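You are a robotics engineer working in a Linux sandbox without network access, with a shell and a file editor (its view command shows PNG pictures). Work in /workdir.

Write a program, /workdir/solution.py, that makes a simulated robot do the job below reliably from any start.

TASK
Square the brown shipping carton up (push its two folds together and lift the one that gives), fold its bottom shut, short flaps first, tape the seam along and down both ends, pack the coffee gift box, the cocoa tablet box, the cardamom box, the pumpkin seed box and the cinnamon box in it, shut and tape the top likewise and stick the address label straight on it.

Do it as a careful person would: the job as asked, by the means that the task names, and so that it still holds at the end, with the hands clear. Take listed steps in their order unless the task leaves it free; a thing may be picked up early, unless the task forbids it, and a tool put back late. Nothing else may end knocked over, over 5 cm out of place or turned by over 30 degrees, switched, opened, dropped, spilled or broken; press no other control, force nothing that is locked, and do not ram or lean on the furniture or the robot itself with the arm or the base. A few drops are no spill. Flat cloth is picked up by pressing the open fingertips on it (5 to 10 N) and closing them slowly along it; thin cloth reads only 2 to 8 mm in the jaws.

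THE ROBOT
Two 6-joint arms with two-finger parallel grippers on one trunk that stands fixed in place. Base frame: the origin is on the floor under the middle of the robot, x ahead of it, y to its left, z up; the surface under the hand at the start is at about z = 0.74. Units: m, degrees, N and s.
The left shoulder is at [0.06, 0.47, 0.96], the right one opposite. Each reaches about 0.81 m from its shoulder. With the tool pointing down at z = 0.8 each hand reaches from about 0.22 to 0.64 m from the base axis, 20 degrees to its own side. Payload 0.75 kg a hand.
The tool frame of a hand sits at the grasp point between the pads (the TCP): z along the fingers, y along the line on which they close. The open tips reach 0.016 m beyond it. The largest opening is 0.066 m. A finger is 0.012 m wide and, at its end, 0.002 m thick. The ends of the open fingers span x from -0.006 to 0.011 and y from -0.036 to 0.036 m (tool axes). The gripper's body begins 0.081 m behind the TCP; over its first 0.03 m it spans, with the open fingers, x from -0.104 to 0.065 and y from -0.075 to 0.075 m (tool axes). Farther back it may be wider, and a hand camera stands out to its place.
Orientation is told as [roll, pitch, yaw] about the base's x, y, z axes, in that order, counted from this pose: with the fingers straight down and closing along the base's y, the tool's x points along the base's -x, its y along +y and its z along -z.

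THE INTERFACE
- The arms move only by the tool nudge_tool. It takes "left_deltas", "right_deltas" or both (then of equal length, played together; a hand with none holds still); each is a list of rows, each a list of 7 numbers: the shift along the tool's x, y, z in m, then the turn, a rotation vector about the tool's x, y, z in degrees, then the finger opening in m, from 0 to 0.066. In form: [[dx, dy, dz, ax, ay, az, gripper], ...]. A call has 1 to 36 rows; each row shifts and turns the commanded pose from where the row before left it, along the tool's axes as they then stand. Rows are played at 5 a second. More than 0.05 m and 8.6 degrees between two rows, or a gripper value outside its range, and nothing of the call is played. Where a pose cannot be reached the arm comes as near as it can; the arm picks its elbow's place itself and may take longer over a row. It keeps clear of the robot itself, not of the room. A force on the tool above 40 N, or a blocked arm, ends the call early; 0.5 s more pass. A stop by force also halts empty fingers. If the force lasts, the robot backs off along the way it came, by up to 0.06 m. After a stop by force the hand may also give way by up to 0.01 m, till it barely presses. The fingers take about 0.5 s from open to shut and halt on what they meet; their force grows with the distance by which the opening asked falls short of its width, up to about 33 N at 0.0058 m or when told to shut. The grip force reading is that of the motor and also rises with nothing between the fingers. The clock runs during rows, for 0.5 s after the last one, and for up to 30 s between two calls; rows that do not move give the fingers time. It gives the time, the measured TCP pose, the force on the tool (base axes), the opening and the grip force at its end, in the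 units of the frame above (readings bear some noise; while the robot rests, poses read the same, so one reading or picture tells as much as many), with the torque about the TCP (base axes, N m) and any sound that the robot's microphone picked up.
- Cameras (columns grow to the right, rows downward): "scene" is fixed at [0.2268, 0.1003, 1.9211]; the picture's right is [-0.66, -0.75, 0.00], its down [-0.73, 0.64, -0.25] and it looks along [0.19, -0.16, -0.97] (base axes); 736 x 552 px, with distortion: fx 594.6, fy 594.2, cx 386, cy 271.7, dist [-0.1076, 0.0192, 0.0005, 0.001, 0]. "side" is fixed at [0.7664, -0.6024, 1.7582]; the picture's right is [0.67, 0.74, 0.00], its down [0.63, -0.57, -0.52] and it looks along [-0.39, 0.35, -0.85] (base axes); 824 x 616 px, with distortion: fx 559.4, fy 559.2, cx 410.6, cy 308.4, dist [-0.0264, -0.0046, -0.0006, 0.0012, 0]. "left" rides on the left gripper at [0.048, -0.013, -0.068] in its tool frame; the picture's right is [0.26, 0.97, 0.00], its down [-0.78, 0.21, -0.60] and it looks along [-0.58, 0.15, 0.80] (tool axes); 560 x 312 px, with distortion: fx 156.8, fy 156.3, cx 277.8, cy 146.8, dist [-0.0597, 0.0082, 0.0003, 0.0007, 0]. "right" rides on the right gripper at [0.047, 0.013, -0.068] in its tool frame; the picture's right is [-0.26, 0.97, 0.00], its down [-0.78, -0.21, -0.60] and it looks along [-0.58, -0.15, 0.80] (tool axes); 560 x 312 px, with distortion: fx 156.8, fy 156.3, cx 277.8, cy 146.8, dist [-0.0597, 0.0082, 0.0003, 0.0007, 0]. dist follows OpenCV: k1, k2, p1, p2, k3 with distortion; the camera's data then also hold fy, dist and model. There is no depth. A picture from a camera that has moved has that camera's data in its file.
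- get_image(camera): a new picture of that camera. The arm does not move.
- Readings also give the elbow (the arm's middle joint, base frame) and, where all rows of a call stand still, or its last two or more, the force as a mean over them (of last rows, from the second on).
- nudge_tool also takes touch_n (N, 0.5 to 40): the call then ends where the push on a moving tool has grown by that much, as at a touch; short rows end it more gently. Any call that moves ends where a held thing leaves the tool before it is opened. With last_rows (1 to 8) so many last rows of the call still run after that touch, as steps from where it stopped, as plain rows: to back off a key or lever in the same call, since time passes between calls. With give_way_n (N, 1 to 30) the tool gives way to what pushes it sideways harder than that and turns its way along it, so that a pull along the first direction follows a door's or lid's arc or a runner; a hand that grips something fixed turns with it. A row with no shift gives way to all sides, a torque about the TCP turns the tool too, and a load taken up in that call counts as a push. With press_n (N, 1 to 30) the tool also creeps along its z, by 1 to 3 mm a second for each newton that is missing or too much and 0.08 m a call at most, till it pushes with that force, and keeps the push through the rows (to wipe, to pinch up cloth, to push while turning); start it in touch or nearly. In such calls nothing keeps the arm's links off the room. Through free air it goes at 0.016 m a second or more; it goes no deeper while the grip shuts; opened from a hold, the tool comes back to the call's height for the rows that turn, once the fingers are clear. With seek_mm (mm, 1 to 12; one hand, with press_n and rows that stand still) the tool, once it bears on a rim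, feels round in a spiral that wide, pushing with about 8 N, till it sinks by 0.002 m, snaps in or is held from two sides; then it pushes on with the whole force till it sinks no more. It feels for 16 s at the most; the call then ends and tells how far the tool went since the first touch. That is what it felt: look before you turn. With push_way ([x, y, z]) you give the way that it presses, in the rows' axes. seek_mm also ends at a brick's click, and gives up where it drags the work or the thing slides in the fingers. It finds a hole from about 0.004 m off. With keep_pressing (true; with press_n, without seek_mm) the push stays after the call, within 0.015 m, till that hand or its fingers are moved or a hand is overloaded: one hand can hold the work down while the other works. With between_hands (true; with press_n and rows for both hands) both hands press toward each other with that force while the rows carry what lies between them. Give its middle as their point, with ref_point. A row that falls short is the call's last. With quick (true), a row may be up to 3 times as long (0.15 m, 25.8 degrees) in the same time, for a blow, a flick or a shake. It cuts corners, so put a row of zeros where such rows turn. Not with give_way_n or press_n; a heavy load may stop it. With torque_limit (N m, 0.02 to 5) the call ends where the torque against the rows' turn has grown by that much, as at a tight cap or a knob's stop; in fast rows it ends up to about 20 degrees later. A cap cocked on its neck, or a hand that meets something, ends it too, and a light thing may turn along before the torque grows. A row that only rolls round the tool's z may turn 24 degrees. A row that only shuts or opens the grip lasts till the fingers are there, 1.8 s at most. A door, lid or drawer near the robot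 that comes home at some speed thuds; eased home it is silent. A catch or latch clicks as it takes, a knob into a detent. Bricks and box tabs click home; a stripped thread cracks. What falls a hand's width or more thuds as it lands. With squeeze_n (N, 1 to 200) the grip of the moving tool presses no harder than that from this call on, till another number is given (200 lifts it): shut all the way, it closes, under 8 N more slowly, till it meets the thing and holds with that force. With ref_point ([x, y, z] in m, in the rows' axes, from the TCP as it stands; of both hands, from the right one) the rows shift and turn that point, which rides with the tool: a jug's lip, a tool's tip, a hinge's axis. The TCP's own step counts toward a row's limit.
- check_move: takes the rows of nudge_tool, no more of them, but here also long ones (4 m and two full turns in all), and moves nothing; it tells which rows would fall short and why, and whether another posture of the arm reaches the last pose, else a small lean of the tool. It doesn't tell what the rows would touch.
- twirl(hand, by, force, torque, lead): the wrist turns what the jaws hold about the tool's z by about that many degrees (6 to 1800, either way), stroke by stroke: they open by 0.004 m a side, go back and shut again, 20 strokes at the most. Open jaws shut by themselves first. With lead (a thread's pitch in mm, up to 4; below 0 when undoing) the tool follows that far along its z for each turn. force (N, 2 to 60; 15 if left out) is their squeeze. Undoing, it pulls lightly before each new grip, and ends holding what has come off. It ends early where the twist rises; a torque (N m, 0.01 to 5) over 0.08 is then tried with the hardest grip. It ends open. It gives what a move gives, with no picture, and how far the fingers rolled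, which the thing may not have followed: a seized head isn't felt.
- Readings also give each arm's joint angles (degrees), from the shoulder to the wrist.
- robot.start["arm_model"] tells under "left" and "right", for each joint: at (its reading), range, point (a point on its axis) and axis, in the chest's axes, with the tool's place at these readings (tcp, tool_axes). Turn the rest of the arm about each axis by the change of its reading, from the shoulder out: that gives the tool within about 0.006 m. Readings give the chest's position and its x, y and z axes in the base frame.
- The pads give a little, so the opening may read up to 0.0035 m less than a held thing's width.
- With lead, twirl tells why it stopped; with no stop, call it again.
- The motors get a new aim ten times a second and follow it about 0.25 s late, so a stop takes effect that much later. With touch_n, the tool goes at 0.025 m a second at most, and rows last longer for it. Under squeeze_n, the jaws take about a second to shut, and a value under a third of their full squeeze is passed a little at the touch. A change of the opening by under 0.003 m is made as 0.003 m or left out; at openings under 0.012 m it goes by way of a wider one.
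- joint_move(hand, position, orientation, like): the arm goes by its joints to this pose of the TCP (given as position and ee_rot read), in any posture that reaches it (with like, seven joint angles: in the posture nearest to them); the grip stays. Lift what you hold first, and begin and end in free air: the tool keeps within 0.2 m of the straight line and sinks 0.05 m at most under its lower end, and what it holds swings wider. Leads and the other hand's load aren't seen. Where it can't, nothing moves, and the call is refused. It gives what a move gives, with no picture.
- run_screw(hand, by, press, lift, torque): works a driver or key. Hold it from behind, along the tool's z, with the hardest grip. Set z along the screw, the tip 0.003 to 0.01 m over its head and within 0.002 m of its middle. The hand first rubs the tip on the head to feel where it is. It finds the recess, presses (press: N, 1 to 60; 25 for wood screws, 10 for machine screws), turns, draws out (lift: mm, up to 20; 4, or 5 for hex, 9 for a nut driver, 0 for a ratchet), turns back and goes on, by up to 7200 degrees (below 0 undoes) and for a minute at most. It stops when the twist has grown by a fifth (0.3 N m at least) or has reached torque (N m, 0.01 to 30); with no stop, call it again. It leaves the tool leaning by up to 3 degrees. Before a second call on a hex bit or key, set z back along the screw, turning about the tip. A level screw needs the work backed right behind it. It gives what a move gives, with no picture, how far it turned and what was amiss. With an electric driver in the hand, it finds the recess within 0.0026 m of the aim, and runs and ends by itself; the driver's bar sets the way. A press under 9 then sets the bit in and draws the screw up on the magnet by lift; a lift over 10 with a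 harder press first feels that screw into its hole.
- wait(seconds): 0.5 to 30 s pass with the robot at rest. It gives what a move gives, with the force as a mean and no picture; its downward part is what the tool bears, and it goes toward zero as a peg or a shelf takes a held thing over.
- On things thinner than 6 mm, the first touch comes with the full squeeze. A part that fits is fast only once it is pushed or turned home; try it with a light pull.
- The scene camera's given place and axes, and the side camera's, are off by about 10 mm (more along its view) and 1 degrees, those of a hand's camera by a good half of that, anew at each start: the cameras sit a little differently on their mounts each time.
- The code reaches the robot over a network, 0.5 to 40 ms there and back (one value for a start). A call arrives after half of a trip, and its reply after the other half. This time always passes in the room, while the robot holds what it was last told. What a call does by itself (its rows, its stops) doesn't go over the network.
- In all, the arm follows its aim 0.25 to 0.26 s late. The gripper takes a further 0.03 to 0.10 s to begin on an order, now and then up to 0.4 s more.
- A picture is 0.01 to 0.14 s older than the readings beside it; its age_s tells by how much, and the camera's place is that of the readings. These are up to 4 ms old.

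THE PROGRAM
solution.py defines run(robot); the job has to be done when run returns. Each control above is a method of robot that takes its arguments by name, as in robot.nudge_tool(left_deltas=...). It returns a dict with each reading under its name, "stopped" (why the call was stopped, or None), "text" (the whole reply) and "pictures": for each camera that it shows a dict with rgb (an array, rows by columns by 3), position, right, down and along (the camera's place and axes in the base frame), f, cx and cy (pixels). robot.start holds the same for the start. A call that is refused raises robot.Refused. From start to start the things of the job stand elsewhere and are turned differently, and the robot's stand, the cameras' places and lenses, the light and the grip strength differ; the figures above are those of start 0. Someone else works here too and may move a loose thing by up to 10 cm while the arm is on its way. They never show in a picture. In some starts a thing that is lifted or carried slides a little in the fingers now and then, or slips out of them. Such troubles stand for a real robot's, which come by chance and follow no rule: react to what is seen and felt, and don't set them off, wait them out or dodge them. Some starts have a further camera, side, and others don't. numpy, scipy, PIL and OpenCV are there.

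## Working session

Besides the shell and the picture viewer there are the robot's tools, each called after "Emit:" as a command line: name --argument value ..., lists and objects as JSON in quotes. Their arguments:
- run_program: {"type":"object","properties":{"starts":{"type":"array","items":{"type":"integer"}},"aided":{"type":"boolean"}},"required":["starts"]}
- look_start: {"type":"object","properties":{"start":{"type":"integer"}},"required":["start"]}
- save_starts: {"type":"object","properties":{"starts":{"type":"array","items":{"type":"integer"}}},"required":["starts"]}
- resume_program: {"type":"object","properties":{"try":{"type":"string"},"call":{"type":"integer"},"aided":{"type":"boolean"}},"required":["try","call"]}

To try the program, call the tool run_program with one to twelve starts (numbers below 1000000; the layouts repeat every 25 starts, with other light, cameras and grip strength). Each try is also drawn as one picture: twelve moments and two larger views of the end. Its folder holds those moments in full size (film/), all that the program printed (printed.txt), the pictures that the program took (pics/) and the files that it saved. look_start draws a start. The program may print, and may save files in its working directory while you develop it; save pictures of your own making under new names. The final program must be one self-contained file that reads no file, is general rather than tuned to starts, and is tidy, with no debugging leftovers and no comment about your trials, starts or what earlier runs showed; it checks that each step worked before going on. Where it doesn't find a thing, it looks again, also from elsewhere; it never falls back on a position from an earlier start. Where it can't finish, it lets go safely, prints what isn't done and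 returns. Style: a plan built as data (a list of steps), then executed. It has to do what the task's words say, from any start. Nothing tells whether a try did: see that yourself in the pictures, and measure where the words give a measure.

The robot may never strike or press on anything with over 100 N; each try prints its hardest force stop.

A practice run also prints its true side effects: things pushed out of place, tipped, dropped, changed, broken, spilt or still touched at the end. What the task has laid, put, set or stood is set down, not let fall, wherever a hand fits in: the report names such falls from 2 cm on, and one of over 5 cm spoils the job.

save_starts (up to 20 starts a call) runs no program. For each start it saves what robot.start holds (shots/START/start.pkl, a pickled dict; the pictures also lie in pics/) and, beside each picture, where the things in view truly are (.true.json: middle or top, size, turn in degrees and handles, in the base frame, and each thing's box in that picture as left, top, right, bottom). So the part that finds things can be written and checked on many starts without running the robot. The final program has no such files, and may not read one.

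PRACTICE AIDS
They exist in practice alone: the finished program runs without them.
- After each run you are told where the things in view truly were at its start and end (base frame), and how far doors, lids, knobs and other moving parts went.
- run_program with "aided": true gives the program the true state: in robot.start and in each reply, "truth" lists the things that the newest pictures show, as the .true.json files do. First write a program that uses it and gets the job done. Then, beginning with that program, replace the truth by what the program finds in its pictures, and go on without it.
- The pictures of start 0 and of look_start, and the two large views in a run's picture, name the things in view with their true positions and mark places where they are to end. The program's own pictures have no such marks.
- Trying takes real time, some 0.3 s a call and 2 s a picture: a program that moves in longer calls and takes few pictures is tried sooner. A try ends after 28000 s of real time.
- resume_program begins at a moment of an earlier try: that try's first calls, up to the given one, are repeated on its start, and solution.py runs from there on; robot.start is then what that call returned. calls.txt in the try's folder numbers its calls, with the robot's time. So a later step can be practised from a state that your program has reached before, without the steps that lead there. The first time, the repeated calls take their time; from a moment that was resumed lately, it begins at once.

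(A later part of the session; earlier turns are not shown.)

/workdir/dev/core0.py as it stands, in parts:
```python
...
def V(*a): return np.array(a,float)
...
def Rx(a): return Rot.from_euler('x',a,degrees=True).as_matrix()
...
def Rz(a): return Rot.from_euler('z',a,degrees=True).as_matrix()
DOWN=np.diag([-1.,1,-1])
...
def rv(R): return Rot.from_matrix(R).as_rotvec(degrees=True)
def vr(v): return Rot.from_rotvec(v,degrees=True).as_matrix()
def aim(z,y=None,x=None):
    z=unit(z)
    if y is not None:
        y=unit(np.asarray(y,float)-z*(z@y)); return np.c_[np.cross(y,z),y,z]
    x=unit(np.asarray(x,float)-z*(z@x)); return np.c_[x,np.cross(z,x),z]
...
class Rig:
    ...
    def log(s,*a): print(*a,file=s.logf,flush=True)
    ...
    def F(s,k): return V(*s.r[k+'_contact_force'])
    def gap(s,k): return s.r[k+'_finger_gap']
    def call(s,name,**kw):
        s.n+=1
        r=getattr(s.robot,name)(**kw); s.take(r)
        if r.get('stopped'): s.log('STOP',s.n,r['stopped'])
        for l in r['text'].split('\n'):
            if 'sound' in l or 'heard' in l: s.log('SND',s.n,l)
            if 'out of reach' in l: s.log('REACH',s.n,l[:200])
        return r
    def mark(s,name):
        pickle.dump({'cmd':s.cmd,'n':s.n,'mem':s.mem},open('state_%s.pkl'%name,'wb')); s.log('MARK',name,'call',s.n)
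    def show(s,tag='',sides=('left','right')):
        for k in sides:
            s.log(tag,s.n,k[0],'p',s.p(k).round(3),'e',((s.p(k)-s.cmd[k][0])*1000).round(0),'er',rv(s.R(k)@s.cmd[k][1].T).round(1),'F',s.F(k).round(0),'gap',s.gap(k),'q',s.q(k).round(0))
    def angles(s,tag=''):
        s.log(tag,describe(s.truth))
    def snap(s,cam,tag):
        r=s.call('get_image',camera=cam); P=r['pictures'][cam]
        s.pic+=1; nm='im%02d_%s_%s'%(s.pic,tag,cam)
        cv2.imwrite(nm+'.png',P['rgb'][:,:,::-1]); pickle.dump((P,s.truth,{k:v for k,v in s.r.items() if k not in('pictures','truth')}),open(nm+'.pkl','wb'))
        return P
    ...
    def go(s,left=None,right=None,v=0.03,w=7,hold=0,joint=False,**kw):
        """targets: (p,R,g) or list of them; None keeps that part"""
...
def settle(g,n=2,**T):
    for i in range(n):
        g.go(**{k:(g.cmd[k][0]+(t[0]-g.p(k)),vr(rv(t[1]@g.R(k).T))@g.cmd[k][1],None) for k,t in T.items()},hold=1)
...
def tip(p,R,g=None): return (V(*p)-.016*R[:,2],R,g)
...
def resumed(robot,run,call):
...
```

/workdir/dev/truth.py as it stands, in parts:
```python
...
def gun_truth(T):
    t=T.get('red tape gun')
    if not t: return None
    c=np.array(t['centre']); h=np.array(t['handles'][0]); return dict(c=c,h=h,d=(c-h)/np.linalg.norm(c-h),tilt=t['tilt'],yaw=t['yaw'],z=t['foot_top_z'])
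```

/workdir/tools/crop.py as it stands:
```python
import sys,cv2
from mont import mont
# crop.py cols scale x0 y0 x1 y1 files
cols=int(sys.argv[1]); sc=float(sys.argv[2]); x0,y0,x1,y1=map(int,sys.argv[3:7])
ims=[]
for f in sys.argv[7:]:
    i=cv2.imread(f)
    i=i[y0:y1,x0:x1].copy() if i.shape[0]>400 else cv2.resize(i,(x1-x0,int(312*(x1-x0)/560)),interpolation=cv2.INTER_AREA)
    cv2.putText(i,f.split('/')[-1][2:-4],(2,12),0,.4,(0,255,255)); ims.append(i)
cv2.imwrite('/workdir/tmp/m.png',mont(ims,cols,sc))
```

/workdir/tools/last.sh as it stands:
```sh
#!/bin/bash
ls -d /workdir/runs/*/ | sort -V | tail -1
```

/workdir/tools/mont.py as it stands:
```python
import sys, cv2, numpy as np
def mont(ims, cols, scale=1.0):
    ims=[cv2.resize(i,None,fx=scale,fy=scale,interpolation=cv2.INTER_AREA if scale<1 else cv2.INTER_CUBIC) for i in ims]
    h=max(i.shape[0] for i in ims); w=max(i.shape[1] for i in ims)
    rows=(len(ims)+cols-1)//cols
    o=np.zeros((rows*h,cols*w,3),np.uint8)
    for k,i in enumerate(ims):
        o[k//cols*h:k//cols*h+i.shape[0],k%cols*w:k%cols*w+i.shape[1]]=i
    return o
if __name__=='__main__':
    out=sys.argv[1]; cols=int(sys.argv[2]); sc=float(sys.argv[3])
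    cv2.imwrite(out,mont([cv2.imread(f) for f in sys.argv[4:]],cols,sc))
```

Emit:
run_program --starts '[0]' --aided true

```text
start 0: the program ran to its end; ended at 53 s after 29 calls; force stops 0; side effects: enc gun is still touched; picture: runs/018_start0/film.png
truly, at the start (base frame, m): coffee gift box middle [0.403, 0.417, 0.76], turned -174.0 degrees; brown shipping carton inside top [0.425, -0.035, 0.828], turned -90.0 degrees; cocoa tablet box middle [0.345, 0.258, 0.758], turned -48.0 degrees; cardamom box middle [0.481, 0.371, 0.755], turned 174.0 degrees; pumpkin seed box middle [0.378, -0.599, 0.756], turned -132.0 degrees; cinnamon box middle [0.569, -0.592, 0.754], turned 11.0 degrees; address label middle [0.58, 0.21, 0.815], turned -90.0 degrees; brown shipping carton back bottom flap middle [0.376, -0.205, 0.752], turned to 0.0 degrees (shut 90.0, open 0.0); brown shipping carton left bottom flap middle [0.38, 0.0, 0.749], turned to 0.0 degrees (shut 90.0, open 0.0); brown shipping carton right bottom flap middle [0.38, -0.24, 0.745], turned to -0.0 degrees (shut 90.0, open 0.0); brown shipping carton back wall middle [0.47, -0.205, 0.752], turned to 178.0 degrees (shut 90.0, open 0.0); brown shipping carton right wall middle [0.47, -0.24, 0.745], turned to 2.0 degrees (shut 90.0, open 0.0); brown shipping carton front bottom flap middle [0.376, -0.035, 0.742], turned to 0.0 degrees (shut 90.0, open 0.0); brown shipping carton left wall middle [0.47, 0.0, 0.749], turned to 2.0 degrees (shut 90.0, open 0.0); brown shipping carton back top flap middle [0.564, -0.205, 0.752], turned to 0.0 degrees (shut 90.0, open 0.0); brown shipping carton right top flap middle [0.56, -0.24, 0.745], turned to -0.0 degrees (shut 90.0, open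 0.0)
truly, at the end (base frame, m): coffee gift box middle [0.403, 0.417, 0.76], turned -174.0 degrees; brown shipping carton inside top [0.425, -0.035, 0.828], turned -90.0 degrees; cocoa tablet box middle [0.345, 0.258, 0.758], turned -48.0 degrees; cardamom box middle [0.481, 0.371, 0.755], turned 174.0 degrees; pumpkin seed box middle [0.378, -0.599, 0.756], turned -132.0 degrees; cinnamon box middle [0.569, -0.592, 0.754], turned 11.0 degrees; address label middle [0.58, 0.21, 0.815], turned -90.0 degrees; red tape gun middle [0.472, -0.44, 0.967], turned -178.0 degrees; brown shipping carton back wall middle [0.47, -0.205, 0.752], turned to 178.0 degrees (shut 90.0, open 0.0); brown shipping carton right bottom flap middle [0.38, -0.24, 0.745], turned to -0.0 degrees (shut 90.0, open 0.0); brown shipping carton back top flap middle [0.564, -0.205, 0.752], turned to 0.0 degrees (shut 90.0, open 0.0); label feeder middle [0.606, 0.21, 0.777], turned -90.0 degrees; brown shipping carton back bottom flap middle [0.376, -0.205, 0.752], turned to 0.0 degrees (shut 90.0, open 0.0); brown shipping carton left bottom flap middle [0.38, 0.0, 0.749], turned to 0.0 degrees (shut 90.0, open 0.0)
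truly, parts that move: brown shipping carton back bottom flap turns from 90 (shut) to 0 (open) degrees: 0 at the start, 0 to 0 on the way, 0 at the end; brown shipping carton left bottom flap turns from 90 (shut) to 0 (open) degrees: 0 at the start, 0 to 0 on the way, 0 at the end; brown shipping carton right bottom flap turns from 90 (shut) to 0 (open) degrees: -0 at the start, -0 to -0 on the way, -0 at the end; brown shipping carton back wall turns from 90 (shut) to 0 (open) degrees: 178 at the start, 178 to 178 on the way, 178 at the end; brown shipping carton right wall turns from 90 (shut) to 0 (open) degrees: 2 at the start, 2 to 2 on the way, 2 at the end; brown shipping carton front bottom flap turns from 90 (shut) to 0 (open) degrees: 0 at the start, 0 to 0 on the way, 0 at the end; brown shipping carton left wall turns from 90 (shut) to 0 (open) degrees: 2 at the start, 2 to 2 on the way, 2 at the end; brown shipping carton back top flap turns from 90 (shut) to 0 (open) degrees: 0 at the start, 0 to 0 on the way, 0 at the end
```

```bash
cd /workdir; d=$(tools/last.sh); cut -c1-220 $d/log.txt; python3 tools/crop.py 2 1 200 220 560 560 $d/im0[2-6]*.png
```

```text
start 2 tilt 0 yaw 5.0 z [0.74, 0.798] beta -1.1 inpl 15.3 h [  9.  -7. 147.] gap 0.0661 F [10.  2.  1.]
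above 5 r p [ 0.396 -0.453  0.819] e [3. 3. 3.] er [ 0.8 -0.6 -0.2] F [-0. -1.  2.] gap 0.05 q [  3.  14. 122.  -0.  44.  -2.]
down 8 r p [ 0.397 -0.452  0.767] e [3. 3. 3.] er [ 0.7 -0.5 -0.2] F [5. 0. 2.] gap 0.05 q [  3.  22. 124.  -0.  34.  -2.]
shut 9 r p [ 0.396 -0.451  0.767] e [2. 3. 3.] er [ 0.9 -0.5  0.1] F [3. 1. 3.] gap 0.0217 q [  3.  22. 124.   0.  34.  -3.]
shut 9 tilt 0 yaw 4.0 z [0.74, 0.798] beta 0.1 inpl 9.2 h [ 9.  0. -2.] gap 0.0217 F [3. 1. 3.]
33.2
lift0.03 10 tilt 4 yaw 3.0 z [0.739, 0.819] beta 1.7 inpl 8.5 h [ 9.  0. -2.] gap 0.0217 F [ -1.  -1. -10.]
lift0.06 11 tilt 11 yaw 3.0 z [0.738, 0.856] beta 8.3 inpl 8.5 h [ 8. -0. -2.] gap 0.0217 F [ -1.  -1. -10.]
lift0.10 12 tilt 22 yaw 3.0 z [0.736, 0.905] beta 18.4 inpl 8.2 h [ 6.  0. -2.] gap 0.0217 F [ -2.  -0. -10.]
lift0.15 13 tilt 36 yaw 2.0 z [0.734, 0.964] beta 33.3 inpl 7.7 h [ 2.  0. -3.] gap 0.0217 F [ -2.   0. -11.]
lift0.20 14 tilt 55 yaw 2.0 z [0.733, 1.019] beta 52.0 inpl 8.4 h [-3.  0. -1.] gap 0.0217 F [ -3.   0. -10.]
lift0.25 15 tilt 67 yaw 1.0 z [0.771, 1.077] beta 65.2 inpl 9.4 h [-6. -1.  1.] gap 0.0217 F [-12.  -0.  -9.]
lift0.30 16 tilt 67 yaw 1.0 z [0.82, 1.126] beta 65.1 inpl 8.8 h [-6. -0.  2.] gap 0.0217 F [-14.   0. -11.]
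10s 19 tilt 67 yaw 1.0 z [0.821, 1.127] beta 65.8 inpl 8.9 h [-6. -0.  1.] gap 0.0217 F [-7. -0. -7.]
hang 19 r p [ 0.501 -0.455  1.062] e [-1. -1. -3.] er [ 0.6  0.8 -0. ] F [-7. -0. -7.] gap 0.0217 q [ 2. 18. 66. -0. 98. -3.]
b10 20 tilt 65 yaw 3.0 z [0.811, 1.114] beta 71.9 inpl 8.9 h [-7.  0.  4.] gap 0.0217 F [15.  1.  1.]
b20 21 tilt 66 yaw 6.0 z [0.807, 1.114] beta 83.2 inpl 9.9 h [-8. -1.  6.] gap 0.0217 F [14.  1.  1.]
b30 22 tilt 68 yaw 7.0 z [0.805, 1.114] beta 95.0 inpl 10.2 h [-9.  0. 10.] gap 0.0217 F [12.  0. -1.]
b40 23 tilt 65 yaw 7.0 z [0.809, 1.116] beta 102.3 inpl 10.6 h [-9.  0. 12.] gap 0.0217 F [12. -1. -1.]
b30 26 tilt 73 yaw 8.0 z [0.808, 1.122] beta 102.0 inpl 10.8 h [-8.  0. 11.] gap 0.0217 F [-11.  -0. -10.]
b15 27 tilt 88 yaw 34.0 z [0.805, 1.116] beta 102.0 inpl 10.0 h [-9.  0. 10.] gap 0.0217 F [-11.   0.  -9.]
b0 28 tilt 103 yaw -179.0 z [0.805, 1.118] beta 102.3 inpl 10.8 h [-10.  -1.   9.] gap 0.0217 F [-15.  -1. -11.]
b-10 29 tilt 113 yaw -178.0 z [0.814, 1.12] beta 102.2 inpl 10.8 h [-10.  -1.   8.] gap 0.0217 F [-16.  -2. -12.]
```

```bash
cd /workdir; cat > dev/gunx.py <<'E'
from core0 import *
GX=.045
def gun(g,tag):
    t=gun_truth(g.truth)
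    if t:
        R=g.R('right'); d=R.T@t['d']; h=R.T@(t['h']-g.p('right'))
        g.log(tag,g.n,'tilt',t['tilt'],'beta %.1f'%np.degrees(np.arctan2(d[2],-d[0])),'inpl %.1f'%np.degrees(np.arcsin(d[1])),'h',(h*1000).round(0),'gap',g.gap('right'),'F',g.F('right').round(0),'rol',roller(g).round(3),'e',((g.p('right')-g.cmd['right'][0])*1000).round(0))
ROL=V(.230-GX,-.028,0)
def roller(g): return g.p('right')+g.R('right')@DOWN@ROL
def gpose(rol,tyaw,al,dg=None):
    """tool pose with the roller centre at rol, travel yaw, elevation"""
    G=Rz(tyaw+180)@Rx(90)@Rz(-al)
    return (V(*rol)-G@ROL,G@DOWN,dg)
def pickgun(g,al=40):
    t=g.truth['red tape gun']; M=Rz(t['yaw']); h=V(*t['handles'][0]); R=M@DOWN
    p=h+M@V(GX,0,0)
    T=(V(p[0],p[1],.82),R,.05); g.go(right=T,hold=1); settle(g,2,right=T)
    g.go(right=(g.cmd['right'][0]+V(0,0,-.05),None),v=.01,hold=1); T=(V(p[0],p[1],.767),R); settle(g,2,right=T)
    g.go(right=(None,None,0),hold=4); gun(g,'shut')
    p0=g.p('right'); c=h+M@V(.235,-.035,-.029); w=rv(M@Rx(90)@Rz(-al)@M.T)
    P=lambda u,dz:(c+vr(w*u)@(p0-c)+V(0,0,dz),vr(w*u)@R,0)
    for u,dz in((.15,.008),(.3,.01),(.45,.012),(.6,.012),(.7,.015),(.8,.04),(1,.1)):
        g.go(right=P(u,dz),v=.012,w=4,hold=1); gun(g,'roll%.2f'%u)
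E
cat > solution.py <<'E'
import sys; sys.path.insert(0,'/workdir/dev')
from gunx import *
def run(robot):
    g=Rig(robot)
    g.go(left=(V(.3,.35,1.0),DOWN),right=(V(.40,-.45,.92),DOWN),joint=True); g.snap('side','a')
    pickgun(g); g.snap('side','up'); g.snap('right','up'); g.show('up',['right'])
    for al in (0,-20,40,90,40):
        g.go(right=gpose(V(.58,-.25,.9 if al>20 else .97),180,al),hold=2); gun(g,'al%d'%al)
    RL=aim([.3,-1,-.9],x=[0,0,-1])
    g.go(left=tip(V(.47,-.06,.82),RL,.066),joint=True)
    g.go(left=tip(V(.47,-.06,.77),RL)); g.go(left=tip(V(.47,-.06,.735),RL),v=.005,hold=1); g.show('hold',['left'])
    g.go(right=gpose(V(.58,-.23,.80),180,40),hold=2); gun(g,'over'); g.mark('over')
    g.snap('left','over'); g.snap('side','over')
E
```

```text
(no output)
```

Emit:
run_program --starts '[0]' --aided true

```text
start 0: the program ran to its end; ended at 45 s after 29 calls; force stops 0; side effects: enc carton left is still touched; enc gun is still touched; picture: runs/019_start0/film.png
truly, at the start (base frame, m): coffee gift box middle [0.403, 0.417, 0.76], turned -174.0 degrees; brown shipping carton inside top [0.425, -0.035, 0.828], turned -90.0 degrees; cocoa tablet box middle [0.345, 0.258, 0.758], turned -48.0 degrees; cardamom box middle [0.481, 0.371, 0.755], turned 174.0 degrees; pumpkin seed box middle [0.378, -0.599, 0.756], turned -132.0 degrees; cinnamon box middle [0.569, -0.592, 0.754], turned 11.0 degrees; address label middle [0.58, 0.21, 0.815], turned -90.0 degrees; brown shipping carton back bottom flap middle [0.376, -0.205, 0.752], turned to 0.0 degrees (shut 90.0, open 0.0); brown shipping carton left bottom flap middle [0.38, 0.0, 0.749], turned to 0.0 degrees (shut 90.0, open 0.0); brown shipping carton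 right bottom flap middle [0.38, -0.24, 0.745], turned to -0.0 degrees (shut 90.0, open 0.0); brown shipping carton back wall middle [0.47, -0.205, 0.752], turned to 178.0 degrees (shut 90.0, open 0.0); brown shipping carton right wall middle [0.47, -0.24, 0.745], turned to 2.0 degrees (shut 90.0, open 0.0); brown shipping carton front bottom flap middle [0.376, -0.035, 0.742], turned to 0.0 degrees (shut 90.0, open 0.0); brown shipping carton left wall middle [0.47, 0.0, 0.749], turned to 2.0 degrees (shut 90.0, open 0.0); brown shipping carton back top flap middle [0.564, -0.205, 0.752], turned to 0.0 degrees (shut 90.0, open 0.0); brown shipping carton right top flap middle [0.56, -0.24, 0.745], turned to -0.0 degrees (shut 90.0, open 0.0)
truly, at the end (base frame, m): coffee gift box middle [0.403, 0.417, 0.76], turned -174.0 degrees; brown shipping carton inside top [0.425, -0.035, 0.828], turned -90.0 degrees; cocoa tablet box middle [0.345, 0.258, 0.758], turned -48.0 degrees; cardamom box middle [0.481, 0.371, 0.755], turned 174.0 degrees; pumpkin seed box middle [0.378, -0.599, 0.756], turned -132.0 degrees; cinnamon box middle [0.569, -0.592, 0.754], turned 11.0 degrees; address label middle [0.58, 0.21, 0.815], turned -90.0 degrees; brown shipping carton left wall middle [0.47, 0.0, 0.749], turned to 2.0 degrees (shut 90.0, open 0.0); red tape gun middle [0.504, -0.232, 0.921], turned 3.0 degrees; brown shipping carton front bottom flap middle [0.376, -0.035, 0.742], turned to 0.0 degrees (shut 90.0, open 0.0); brown shipping carton front top flap middle [0.564, -0.035, 0.742], turned to 0.0 degrees (shut 90.0, open 0.0); brown shipping carton left bottom flap middle [0.38, 0.0, 0.749], turned to 0.0 degrees (shut 90.0, open 0.0); brown shipping carton left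 top flap middle [0.56, 0.0, 0.749], turned to 0.0 degrees (shut 90.0, open 0.0); brown shipping carton back wall middle [0.47, -0.205, 0.752], turned to 178.0 degrees (shut 90.0, open 0.0); brown shipping carton back bottom flap middle [0.376, -0.205, 0.751], turned to 0.0 degrees (shut 90.0, open 0.0); brown shipping carton back top flap middle [0.564, -0.205, 0.752], turned to 0.0 degrees (shut 90.0, open 0.0)
truly, parts that move: brown shipping carton back bottom flap turns from 90 (shut) to 0 (open) degrees: 0 at the start, 0 to 0 on the way, 0 at the end; brown shipping carton left bottom flap turns from 90 (shut) to 0 (open) degrees: 0 at the start, 0 to 0 on the way, 0 at the end; brown shipping carton right bottom flap turns from 90 (shut) to 0 (open) degrees: -0 at the start, -0 to -0 on the way, -0 at the end; brown shipping carton back wall turns from 90 (shut) to 0 (open) degrees: 178 at the start, 178 to 178 on the way, 178 at the end; brown shipping carton right wall turns from 90 (shut) to 0 (open) degrees: 2 at the start, 2 to 2 on the way, 2 at the end; brown shipping carton front bottom flap turns from 90 (shut) to 0 (open) degrees: 0 at the start, 0 to 0 on the way, 0 at the end; brown shipping carton left wall turns from 90 (shut) to 0 (open) degrees: 2 at the start, 2 to 2 on the way, 2 at the end; brown shipping carton back top flap turns from 90 (shut) to 0 (open) degrees: 0 at the start, 0 to 0 on the way, 0 at the end
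```

```bash
cd /workdir; d=$(tools/last.sh); cut -c1-220 $d/log.txt; python3 tools/crop.py 2 1.3 200 220 600 560 $d/im0[2-6]*.png
```

```text
shut 9 tilt 0 beta 0.0 inpl 9.3 h [44.  1. -3.] gap 0.0217 F [4. 0. 5.] rol [ 0.618 -0.46   0.766] e [3. 2. 4.]
roll0.15 10 tilt 13 beta -0.9 inpl 8.2 h [45.  3. -3.] gap 0.0217 F [-7.  1. -5.] rol [ 0.614 -0.464  0.764] e [-6.  3. -7.]
roll0.30 11 tilt 28 beta 1.7 inpl 8.2 h [45.  4. -5.] gap 0.0217 F [-11.   1.  -2.] rol [ 0.619 -0.47   0.774] e [-4.  2. -1.]
roll0.45 12 tilt 42 beta 1.8 inpl 7.7 h [44.  4. -5.] gap 0.0217 F [-11.   2.  -3.] rol [ 0.621 -0.475  0.774] e [-4.  3. -2.]
roll0.60 13 tilt 56 beta 1.5 inpl 7.7 h [45.  5. -4.] gap 0.0217 F [-11.   4.  -1.] rol [ 0.623 -0.482  0.77 ] e [-3.  1. -2.]
roll0.70 14 tilt 65 beta 1.7 inpl 7.8 h [45.  5. -4.] gap 0.0217 F [-11.   5.  -2.] rol [ 0.622 -0.483  0.769] e [-4.  2. -3.]
roll0.80 15 tilt 74 beta 2.0 inpl 7.5 h [45.  4. -5.] gap 0.0217 F [-13.   5.  -2.] rol [ 0.622 -0.486  0.789] e [-2.  2. -4.]
roll1.00 16 tilt 91 beta 1.6 inpl 7.4 h [45.  4. -4.] gap 0.0217 F [-12.   7.  -2.] rol [ 0.621 -0.49   0.84 ] e [-2.  2. -6.]
up 18 r p [ 0.501 -0.502  0.983] e [-2.  2. -6.] er [0.2 1.4 0.2] F [-12.   7.  -2.] gap 0.0217 q [-27.  45.  75.  73. 118.   8.]
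al0 19 tilt 90 beta 2.0 inpl 7.8 h [43.  4. -4.] gap 0.0217 F [  9.   0. -10.] rol [ 0.578 -0.25   0.95 ] e [ -0.  -2. -11.]
al-20 20 tilt 90 beta 1.2 inpl 7.5 h [42.  5. -4.] gap 0.0217 F [-2.  1.  0.] rol [ 0.58  -0.25   0.968] e [-1.  0.  2.]
al40 21 tilt 90 beta 1.8 inpl 8.0 h [45.  4. -4.] gap 0.0217 F [ 2.  1. -9.] rol [ 0.57  -0.251  0.874] e [ -1.  -0. -19.]
al90 22 tilt 91 beta 0.9 inpl 7.5 h [44.  2. -3.] gap 0.0217 F [-20.  -0.  -5.] rol [ 0.576 -0.251  0.893] e [-1.  0. -7.]
al40 23 tilt 90 beta 2.0 inpl 7.6 h [45.  4. -4.] gap 0.0217 F [12. -0. -8.] rol [ 0.575 -0.251  0.879] e [  3.  -0. -14.]
hold 26 l p [ 0.474 -0.056  0.773] e [ 7. -7. 28.] er [-2.4 -0.2  1.1] F [-5.  6. 15.] gap 0.0658 q [ 46.  57.  69.  76.  21. -92.]
over 27 tilt 91 beta 1.8 inpl 7.2 h [45.  5. -4.] gap 0.0217 F [-1. -1. -1.] rol [ 0.577 -0.231  0.798] e [-1. -1.  0.]
MARK over call 27
```

View /workdir/tmp/m.png

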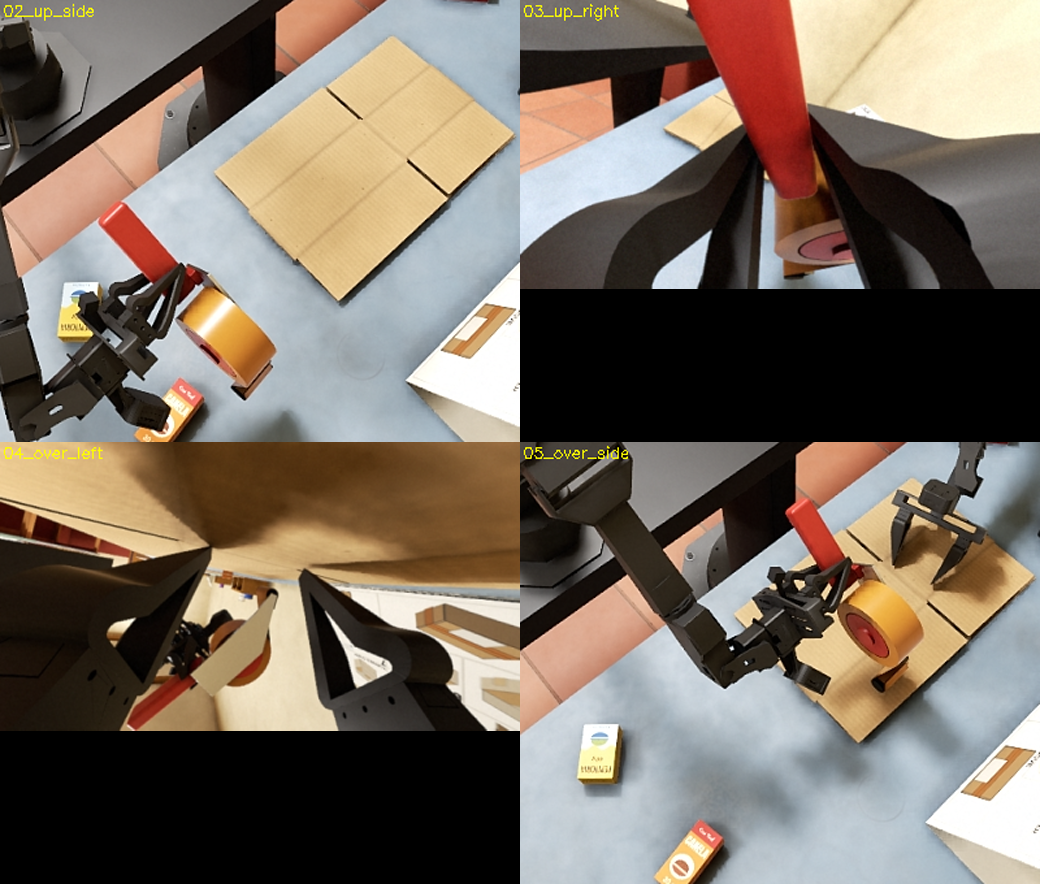

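```bash
cd /workdir; cat > solution.py <<'E'
import sys; sys.path.insert(0,'/workdir/dev')
from gunx import *
def run(robot):
    g=resumed(robot,'019_start0',27); g.snap('side','a')
    for z in (.78,.77,.76,.75,.74):
        g.go(right=gpose(V(.58,-.23,z),180,40),v=.005,hold=2); gun(g,'z%.2f'%z)
    g.snap('left','press')
    for x in (.56,.54,.52,.50,.48):
        g.go(right=gpose(V(x,-.23,.745),180,40),v=.005,hold=1); gun(g,'x%.2f'%x)
    g.snap('left','pull'); g.snap('side','pull'); g.mark('pulled')
    for z in (.77,.79,.81,.83):
        g.go(right=gpose(V(.48,-.23,z),180,40),v=.005,hold=1); gun(g,'z%.2f'%z)
    g.snap('left','lift'); g.snap('side','lift'); g.angles()
E
```

```text
(no output)
```

Emit:
resume_program --try "019_start0" --call 27 --aided true

```text
start 0: the program ran to its end; ended at 68 s after 20 calls; force stops 0; side effects: enc carton left is still touched; enc gun is still touched; picture: runs/020_start0/film.png
truly, at the start (base frame, m): coffee gift box middle [0.403, 0.417, 0.76], turned -174.0 degrees; brown shipping carton inside top [0.425, -0.035, 0.828], turned -90.0 degrees; cocoa tablet box middle [0.345, 0.258, 0.758], turned -48.0 degrees; cardamom box middle [0.481, 0.371, 0.755], turned 174.0 degrees; pumpkin seed box middle [0.378, -0.599, 0.756], turned -132.0 degrees; cinnamon box middle [0.569, -0.592, 0.754], turned 11.0 degrees; address label middle [0.58, 0.21, 0.815], turned -90.0 degrees; brown shipping carton back bottom flap middle [0.376, -0.205, 0.752], turned to 0.0 degrees (shut 90.0, open 0.0); brown shipping carton left bottom flap middle [0.38, 0.0, 0.749], turned to 0.0 degrees (shut 90.0, open 0.0); brown shipping carton right bottom flap middle [0.38, -0.24, 0.745], turned to -0.0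 degrees (shut 90.0, open 0.0); brown shipping carton back wall middle [0.47, -0.205, 0.752], turned to 178.0 degrees (shut 90.0, open 0.0); brown shipping carton right wall middle [0.47, -0.24, 0.745], turned to 2.0 degrees (shut 90.0, open 0.0); brown shipping carton front bottom flap middle [0.376, -0.035, 0.742], turned to 0.0 degrees (shut 90.0, open 0.0); brown shipping carton left wall middle [0.47, 0.0, 0.749], turned to 2.0 degrees (shut 90.0, open 0.0); brown shipping carton back top flap middle [0.564, -0.205, 0.752], turned to 0.0 degrees (shut 90.0, open 0.0); brown shipping carton right top flap middle [0.56, -0.24, 0.745], turned to -0.0 degrees (shut 90.0, open 0.0)
truly, at the end (base frame, m): coffee gift box middle [0.403, 0.417, 0.76], turned -174.0 degrees; brown shipping carton inside top [0.425, -0.035, 0.828], turned -90.0 degrees; cocoa tablet box middle [0.345, 0.258, 0.758], turned -48.0 degrees; cardamom box middle [0.481, 0.371, 0.755], turned 174.0 degrees; pumpkin seed box middle [0.378, -0.599, 0.756], turned -132.0 degrees; cinnamon box middle [0.569, -0.592, 0.754], turned 11.0 degrees; address label middle [0.58, 0.21, 0.815], turned -90.0 degrees; brown shipping carton left wall middle [0.47, 0.0, 0.749], turned to 2.0 degrees (shut 90.0, open 0.0); red tape gun middle [0.404, -0.23, 0.942], turned 2.0 degrees; brown shipping carton front top flap middle [0.564, -0.035, 0.742], turned to 0.0 degrees (shut 90.0, open 0.0); brown shipping carton front bottom flap middle [0.376, -0.035, 0.742], turned to 0.1 degrees (shut 90.0, open 0.0); brown shipping carton left top flap middle [0.56, 0.0, 0.749], turned to 0.0 degrees (shut 90.0, open 0.0); brown shipping carton left bottom flap middle [0.38, 0.0, 0.749], turned to 0.0 degrees (shut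 90.0, open 0.0); brown shipping carton back wall middle [0.47, -0.205, 0.752], turned to 178.0 degrees (shut 90.0, open 0.0); brown shipping carton back top flap middle [0.564, -0.205, 0.751], turned to 0.4 degrees (shut 90.0, open 0.0); brown shipping carton back bottom flap middle [0.376, -0.205, 0.751], turned to 0.0 degrees (shut 90.0, open 0.0)
truly, parts that move: brown shipping carton back bottom flap turns from 90 (shut) to 0 (open) degrees: 0 at the start, 0 to 0 on the way, 0 at the end; brown shipping carton left bottom flap turns from 90 (shut) to 0 (open) degrees: 0 at the start, 0 to 0 on the way, 0 at the end; brown shipping carton right bottom flap turns from 90 (shut) to 0 (open) degrees: -0 at the start, -0 to -0 on the way, -0 at the end; brown shipping carton back wall turns from 90 (shut) to 0 (open) degrees: 178 at the start, 178 to 178 on the way, 178 at the end; brown shipping carton right wall turns from 90 (shut) to 0 (open) degrees: 2 at the start, 2 to 2 on the way, 2 at the end; brown shipping carton front bottom flap turns from 90 (shut) to 0 (open) degrees: 0 at the start, 0 to 0.1 on the way, 0.1 at the end; brown shipping carton left wall turns from 90 (shut) to 0 (open) degrees: 2 at the start, 2 to 2 on the way, 2 at the end; brown shipping carton back top flap turns from 90 (shut) to 0 (open) degrees: 0 at the start, 0 to 0.5 on the way, 0.4 at the end
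```

```bash
cd /workdir; d=$(tools/last.sh); cut -c1-220 $d/log.txt; python3 tools/crop.py 3 1.5 300 260 560 500 $d/im0[2-6]*.png
```

```text
z0.78 29 tilt 91 beta 1.9 inpl 7.5 h [45.  5. -4.] gap 0.0217 F [-5. -1.  0.] rol [ 0.575 -0.231  0.777] e [-2. -0. -0.]
z0.77 30 tilt 91 beta 2.0 inpl 7.9 h [44.  5. -4.] gap 0.0217 F [-9. -1.  5.] rol [ 0.581 -0.23   0.776] e [-1.  0.  4.]
z0.76 31 tilt 91 beta 1.9 inpl 8.9 h [46.  5. -3.] gap 0.0217 F [-10.  -0.   7.] rol [ 0.585 -0.229  0.772] e [-1.  0.  7.]
z0.75 32 tilt 90 beta 1.2 inpl 11.1 h [46.  4. -4.] gap 0.022 F [-8.  0.  9.] rol [ 0.588 -0.227  0.767] e [-1.  2.  9.]
z0.74 33 tilt 90 beta 1.2 inpl 14.1 h [47.  1. -4.] gap 0.0231 F [-8. -1.  9.] rol [ 0.588 -0.227  0.757] e [-0.  2.  9.]
x0.56 35 tilt 91 beta 1.5 inpl 16.7 h [46. -1. -4.] gap 0.0238 F [10.  0. -3.] rol [ 0.571 -0.229  0.751] e [ 4.  0. -1.]
x0.54 36 tilt 91 beta 1.4 inpl 17.3 h [46. -1. -3.] gap 0.0238 F [10.  1. -4.] rol [ 0.55  -0.229  0.751] e [ 4.  1. -0.]
x0.52 37 tilt 91 beta 1.3 inpl 17.3 h [46. -0. -4.] gap 0.0238 F [ 9.  0. -4.] rol [ 0.53  -0.229  0.751] e [ 3.  1. -0.]
x0.50 38 tilt 91 beta 0.7 inpl 17.5 h [45. -1. -3.] gap 0.0238 F [ 8.  0. -3.] rol [ 0.51  -0.228  0.751] e [3. 1. 0.]
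x0.48 39 tilt 91 beta 0.8 inpl 17.4 h [45. -0. -3.] gap 0.0238 F [ 9.  0. -4.] rol [ 0.49  -0.229  0.751] e [ 3.  1. -0.]
MARK pulled call 41
z0.77 42 tilt 91 beta 1.1 inpl 12.1 h [45.  3. -3.] gap 0.0224 F [ 8. -0. -9.] rol [ 0.479 -0.228  0.764] e [ 0.  1. -5.]
z0.79 43 tilt 91 beta 1.1 inpl 8.3 h [44.  5. -4.] gap 0.0217 F [  7.   2. -14.] rol [ 0.473 -0.228  0.777] e [-1.  2. -9.]
z0.81 44 tilt 91 beta 1.0 inpl 7.8 h [44.  6. -4.] gap 0.0217 F [  8.   2. -11.] rol [ 0.473 -0.228  0.797] e [-1.  2. -8.]
z0.83 45 tilt 91 beta 1.0 inpl 7.6 h [44.  5. -4.] gap 0.0217 F [  7.   2. -11.] rol [ 0.473 -0.228  0.817] e [-1.  2. -8.]
 th=2.0 c=[ 0.47  -0.12   0.747] top=[ 1. -0.  0.] long=[0. 1. 0.] 
```

View /workdir/tmp/m.png

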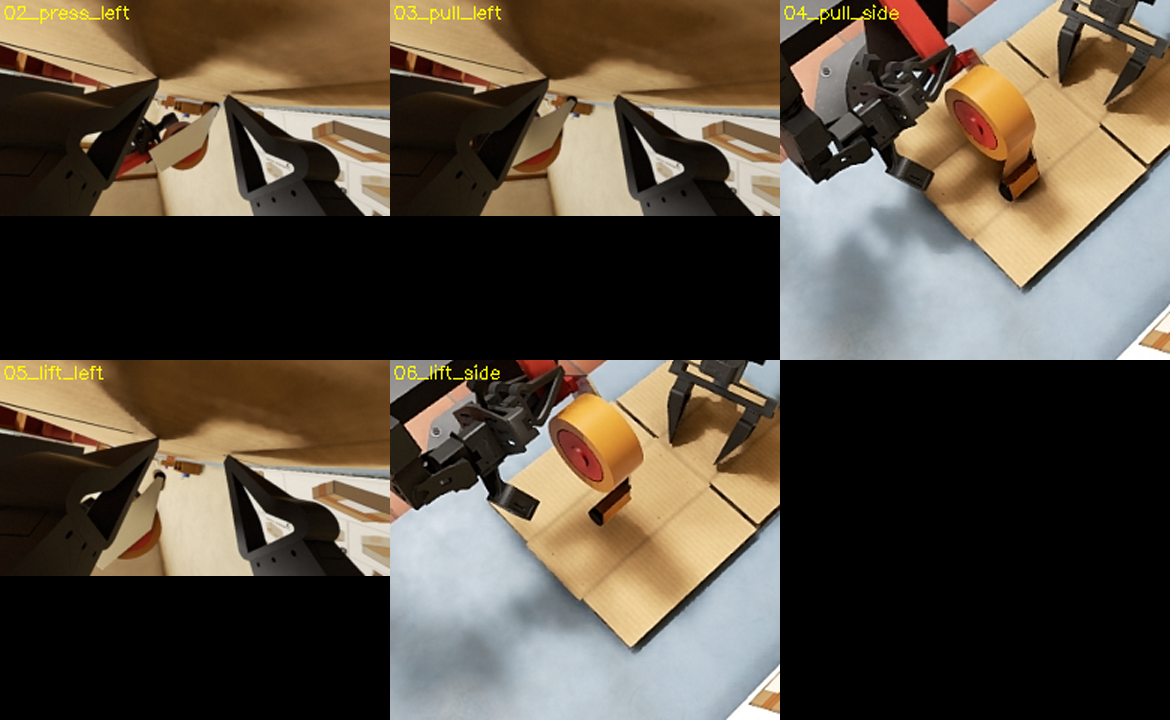

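```bash
cd /workdir; python3 - <<'E'
import cv2,numpy as np
a=cv2.imread('runs/004_start0/im05_gun2_right.png')[0:150,160:310]
b=cv2.imread('runs/004_start0/im06_gun3_right.png')[0:150,40:330]
c=cv2.imread('runs/019_start0/im04_over_left.png')[120:312,130:330]
f=lambda i,s:cv2.resize(np.uint8(255*(i/255.)**.6),None,fx=s,fy=s,interpolation=cv2.INTER_CUBIC)
A=f(a,3);B=f(b,3);C=cv2.resize(f(c,3),(468,450))
cv2.imwrite('tmp/m.png',np.vstack([np.hstack([A,C]),np.pad(B,((0,0),(0,48),(0,0)))]))
E
```

```text
(no output)
```

View /workdir/tmp/m.png

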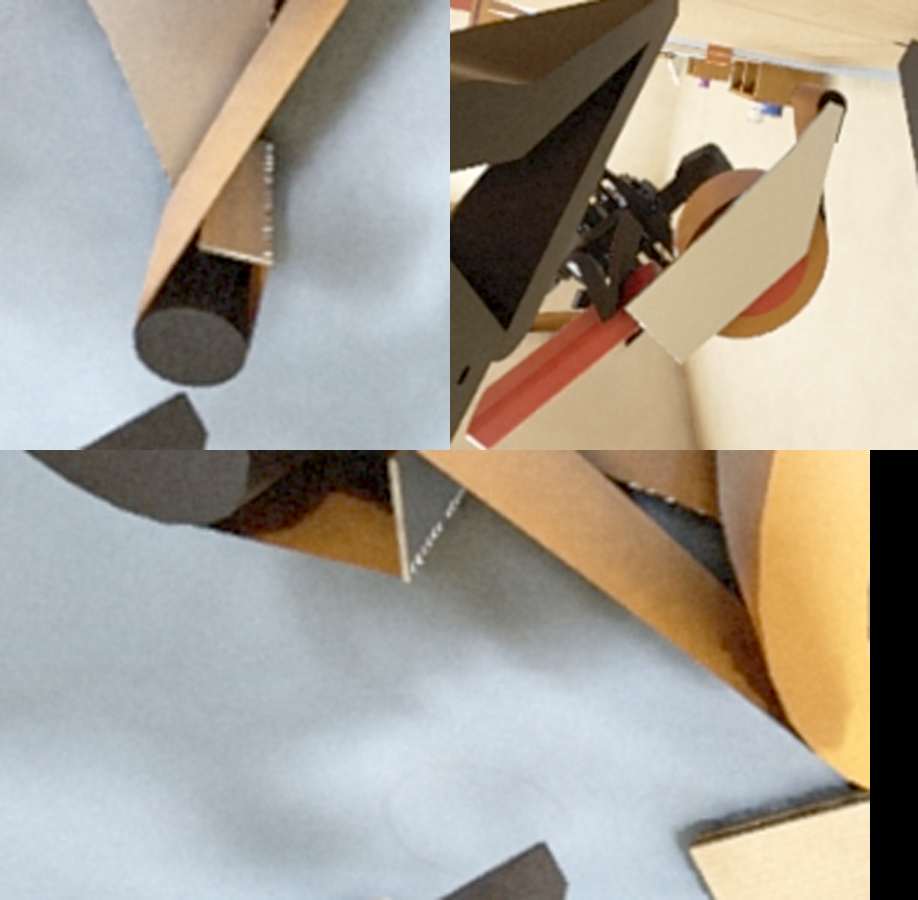

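```bash
cd /workdir; cat > solution.py <<'E'
import sys; sys.path.insert(0,'/workdir/dev')
from gunx import *
def run(robot):
    g=resumed(robot,'019_start0',27); g.snap('side','a')
    for al,y in ((80,-.25),(105,-.19)):
        g.go(right=gpose(V(.52,y,.82),180,al),hold=2); gun(g,'al%d'%al)
        for z in (.78,.765,.75,.74):
            g.go(right=gpose(V(.52,y,z),180,al),v=.005,hold=2); gun(g,'z%.3f'%z)
        g.call('wait',seconds=2)
        for x in (.49,.46,.43):
            g.go(right=gpose(V(x,y,.745),180,al),v=.005,hold=1); gun(g,'x%.2f'%x)
        g.snap('side','pull')
        for z in (.78,.82):
            g.go(right=gpose(V(.43,y,z),180,al),v=.005,hold=1); gun(g,'z%.2f'%z)
        g.snap('left','lift'); g.snap('side','lift'); g.angles()
E
```

```text
(no output)
```

Emit:
resume_program --try "019_start0" --call 27 --aided true

```text
start 0: the program ran to its end; ended at 91 s after 29 calls; force stops 0; side effects: enc carton left is still touched; enc gun is still touched; picture: runs/021_start0/film.png
truly, at the start (base frame, m): coffee gift box middle [0.403, 0.417, 0.76], turned -174.0 degrees; brown shipping carton inside top [0.425, -0.035, 0.828], turned -90.0 degrees; cocoa tablet box middle [0.345, 0.258, 0.758], turned -48.0 degrees; cardamom box middle [0.481, 0.371, 0.755], turned 174.0 degrees; pumpkin seed box middle [0.378, -0.599, 0.756], turned -132.0 degrees; cinnamon box middle [0.569, -0.592, 0.754], turned 11.0 degrees; address label middle [0.58, 0.21, 0.815], turned -90.0 degrees; brown shipping carton back bottom flap middle [0.376, -0.205, 0.752], turned to 0.0 degrees (shut 90.0, open 0.0); brown shipping carton left bottom flap middle [0.38, 0.0, 0.749], turned to 0.0 degrees (shut 90.0, open 0.0);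 brown shipping carton right bottom flap middle [0.38, -0.24, 0.745], turned to -0.0 degrees (shut 90.0, open 0.0); brown shipping carton back wall middle [0.47, -0.205, 0.752], turned to 178.0 degrees (shut 90.0, open 0.0); brown shipping carton right wall middle [0.47, -0.24, 0.745], turned to 2.0 degrees (shut 90.0, open 0.0); brown shipping carton front bottom flap middle [0.376, -0.035, 0.742], turned to 0.0 degrees (shut 90.0, open 0.0); brown shipping carton left wall middle [0.47, 0.0, 0.749], turned to 2.0 degrees (shut 90.0, open 0.0); brown shipping carton back top flap middle [0.564, -0.205, 0.752], turned to 0.0 degrees (shut 90.0, open 0.0); brown shipping carton right top flap middle [0.56, -0.24, 0.745], turned to -0.0 degrees (shut 90.0, open 0.0)
truly, at the end (base frame, m): coffee gift box middle [0.403, 0.417, 0.76], turned -174.0 degrees; brown shipping carton inside top [0.425, -0.035, 0.828], turned -90.0 degrees; cocoa tablet box middle [0.345, 0.258, 0.758], turned -48.0 degrees; cardamom box middle [0.481, 0.371, 0.755], turned 174.0 degrees; pumpkin seed box middle [0.378, -0.599, 0.756], turned -132.0 degrees; cinnamon box middle [0.569, -0.592, 0.754], turned 11.0 degrees; address label middle [0.58, 0.21, 0.815], turned -90.0 degrees; brown shipping carton left wall middle [0.47, 0.0, 0.749], turned to 2.0 degrees (shut 90.0, open 0.0); red tape gun middle [0.506, -0.192, 0.92], turned -178.0 degrees; brown shipping carton front top flap middle [0.564, -0.035, 0.742], turned to 0.0 degrees (shut 90.0, open 0.0); brown shipping carton front bottom flap middle [0.376, -0.035, 0.742], turned to 0.1 degrees (shut 90.0, open 0.0); brown shipping carton left top flap middle [0.56, 0.0, 0.749], turned to 0.0 degrees (shut 90.0, open 0.0); brown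 shipping carton left bottom flap middle [0.38, 0.0, 0.748], turned to 0.0 degrees (shut 90.0, open 0.0); brown shipping carton back wall middle [0.47, -0.205, 0.752], turned to 178.0 degrees (shut 90.0, open 0.0); brown shipping carton back top flap middle [0.564, -0.205, 0.752], turned to 0.0 degrees (shut 90.0, open 0.0); brown shipping carton back bottom flap middle [0.376, -0.205, 0.751], turned to 0.3 degrees (shut 90.0, open 0.0)
truly, parts that move: brown shipping carton back bottom flap turns from 90 (shut) to 0 (open) degrees: 0 at the start, 0 to 0.3 on the way, 0.3 at the end; brown shipping carton left bottom flap turns from 90 (shut) to 0 (open) degrees: 0 at the start, 0 to 0 on the way, 0 at the end; brown shipping carton right bottom flap turns from 90 (shut) to 0 (open) degrees: -0 at the start, -0 to -0 on the way, -0 at the end; brown shipping carton back wall turns from 90 (shut) to 0 (open) degrees: 178 at the start, 178 to 178 on the way, 178 at the end; brown shipping carton right wall turns from 90 (shut) to 0 (open) degrees: 2 at the start, 2 to 2 on the way, 2 at the end; brown shipping carton front bottom flap turns from 90 (shut) to 0 (open) degrees: 0 at the start, 0 to 0.1 on the way, 0.1 at the end; brown shipping carton left wall turns from 90 (shut) to 0 (open) degrees: 2 at the start, 2 to 2 on the way, 2 at the end; brown shipping carton back top flap turns from 90 (shut) to 0 (open) degrees: 0 at the start, 0 to 0 on the way, 0 at the end
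```

```bash
cd /workdir; d=$(tools/last.sh); cut -c1-220 $d/log.txt; python3 tools/crop.py 3 1.3 300 280 560 480 $d/im0[2-7]*.png
```

```text
al80 29 tilt 91 beta 1.5 inpl 7.2 h [46.  3. -3.] gap 0.0217 F [-10.   1.  -4.] rol [ 0.514 -0.25   0.812] e [-1.  1. -8.]
z0.780 30 tilt 91 beta 2.2 inpl 7.6 h [46.  3. -4.] gap 0.0217 F [-2.  0. -1.] rol [ 0.518 -0.251  0.779] e [-0.  1. -1.]
z0.765 31 tilt 91 beta 1.9 inpl 7.4 h [46.  3. -4.] gap 0.0217 F [-0. -2.  4.] rol [ 0.519 -0.249  0.77 ] e [0. 1. 5.]
z0.750 32 tilt 91 beta 0.0 inpl 6.5 h [46.  4. -3.] gap 0.0217 F [ 1.  1. 11.] rol [ 0.522 -0.245  0.767] e [ 2.  1. 17.]
z0.740 33 tilt 91 beta -0.7 inpl 6.3 h [47.  4. -2.] gap 0.0217 F [-7. -0. 19.] rol [ 0.524 -0.242  0.765] e [ 3.  1. 25.]
x0.49 35 tilt 91 beta -1.2 inpl 7.8 h [48.  3. -2.] gap 0.0217 F [12.  1. 13.] rol [ 0.509 -0.243  0.765] e [ 8. -1. 20.]
x0.46 36 tilt 91 beta -0.9 inpl 8.9 h [49.  3. -1.] gap 0.0217 F [11. -0. 13.] rol [ 0.479 -0.245  0.765] e [ 8. -1. 19.]
x0.43 37 tilt 91 beta -0.3 inpl 8.6 h [49.  3. -2.] gap 0.0217 F [10. -0. 16.] rol [ 0.451 -0.244  0.765] e [ 9. -1. 19.]
z0.78 39 tilt 89 beta -0.7 inpl 8.8 h [47.  3. -2.] gap 0.0217 F [ 10.  -1. -11.] rol [ 0.425 -0.249  0.769] e [  1.   0. -11.]
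z0.82 40 tilt 89 beta -0.6 inpl 8.4 h [47.  3. -2.] gap 0.0217 F [  0.   1. -10.] rol [ 0.42  -0.25   0.805] e [ -1.   0. -15.]
 th=2.0 c=[ 0.47  -0.12   0.747] top=[ 1. -0.  0.] long=[0. 1. 0.] 
al105 43 tilt 88 beta -1.6 inpl 8.4 h [46.  1. -1.] gap 0.0217 F [-18.  -3.  -2.] rol [ 0.518 -0.192  0.815] e [-0. -1. -6.]
z0.780 44 tilt 88 beta -1.2 inpl 8.1 h [47.  2. -2.] gap 0.0217 F [-6. -2. -0.] rol [ 0.519 -0.192  0.775] e [ 0.  0. -5.]
z0.765 45 tilt 88 beta -1.5 inpl 8.3 h [46.  1. -1.] gap 0.0217 F [-9. -2.  1.] rol [ 0.519 -0.191  0.764] e [ 0.  0. -2.]
z0.750 46 tilt 90 beta -1.5 inpl 6.5 h [47.  2. -1.] gap 0.0217 F [-14.  -2.   8.] rol [ 0.517 -0.187  0.76 ] e [2. 0. 8.]
z0.740 47 tilt 90 beta -2.1 inpl 5.2 h [48.  3. -1.] gap 0.022 F [-11.  -2.  10.] rol [ 0.517 -0.185  0.756] e [ 4.  0. 13.]
x0.49 49 tilt 90 beta -1.8 inpl 3.8 h [48.  4. -1.] gap 0.0224 F [17.  1.  3.] rol [ 0.492 -0.187  0.754] e [ 9. -3.  6.]
x0.46 50 tilt 90 beta -1.8 inpl 3.9 h [48.  5. -1.] gap 0.0224 F [16.  2.  5.] rol [ 0.464 -0.186  0.753] e [10. -3.  5.]
x0.43 51 tilt 90 beta -1.7 inpl 4.1 h [48.  5. -1.] gap 0.0224 F [15.  1.  4.] rol [ 0.438 -0.186  0.754] e [11. -3.  7.]
z0.78 53 tilt 90 beta -0.3 inpl 7.1 h [47.  3. -2.] gap 0.0217 F [ 12.   2. -10.] rol [ 0.426 -0.191  0.762] e [  2.  -0. -20.]
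z0.82 54 tilt 90 beta -0.2 inpl 6.8 h [47.  3. -2.] gap 0.0217 F [  6.  -1. -10.] rol [ 0.425 -0.191  0.8  ] e [  1.   1. -23.]
 th=2.0 c=[ 0.47  -0.12   0.747] top=[ 1. -0.  0.] long=[0. 1. 0.] 
```

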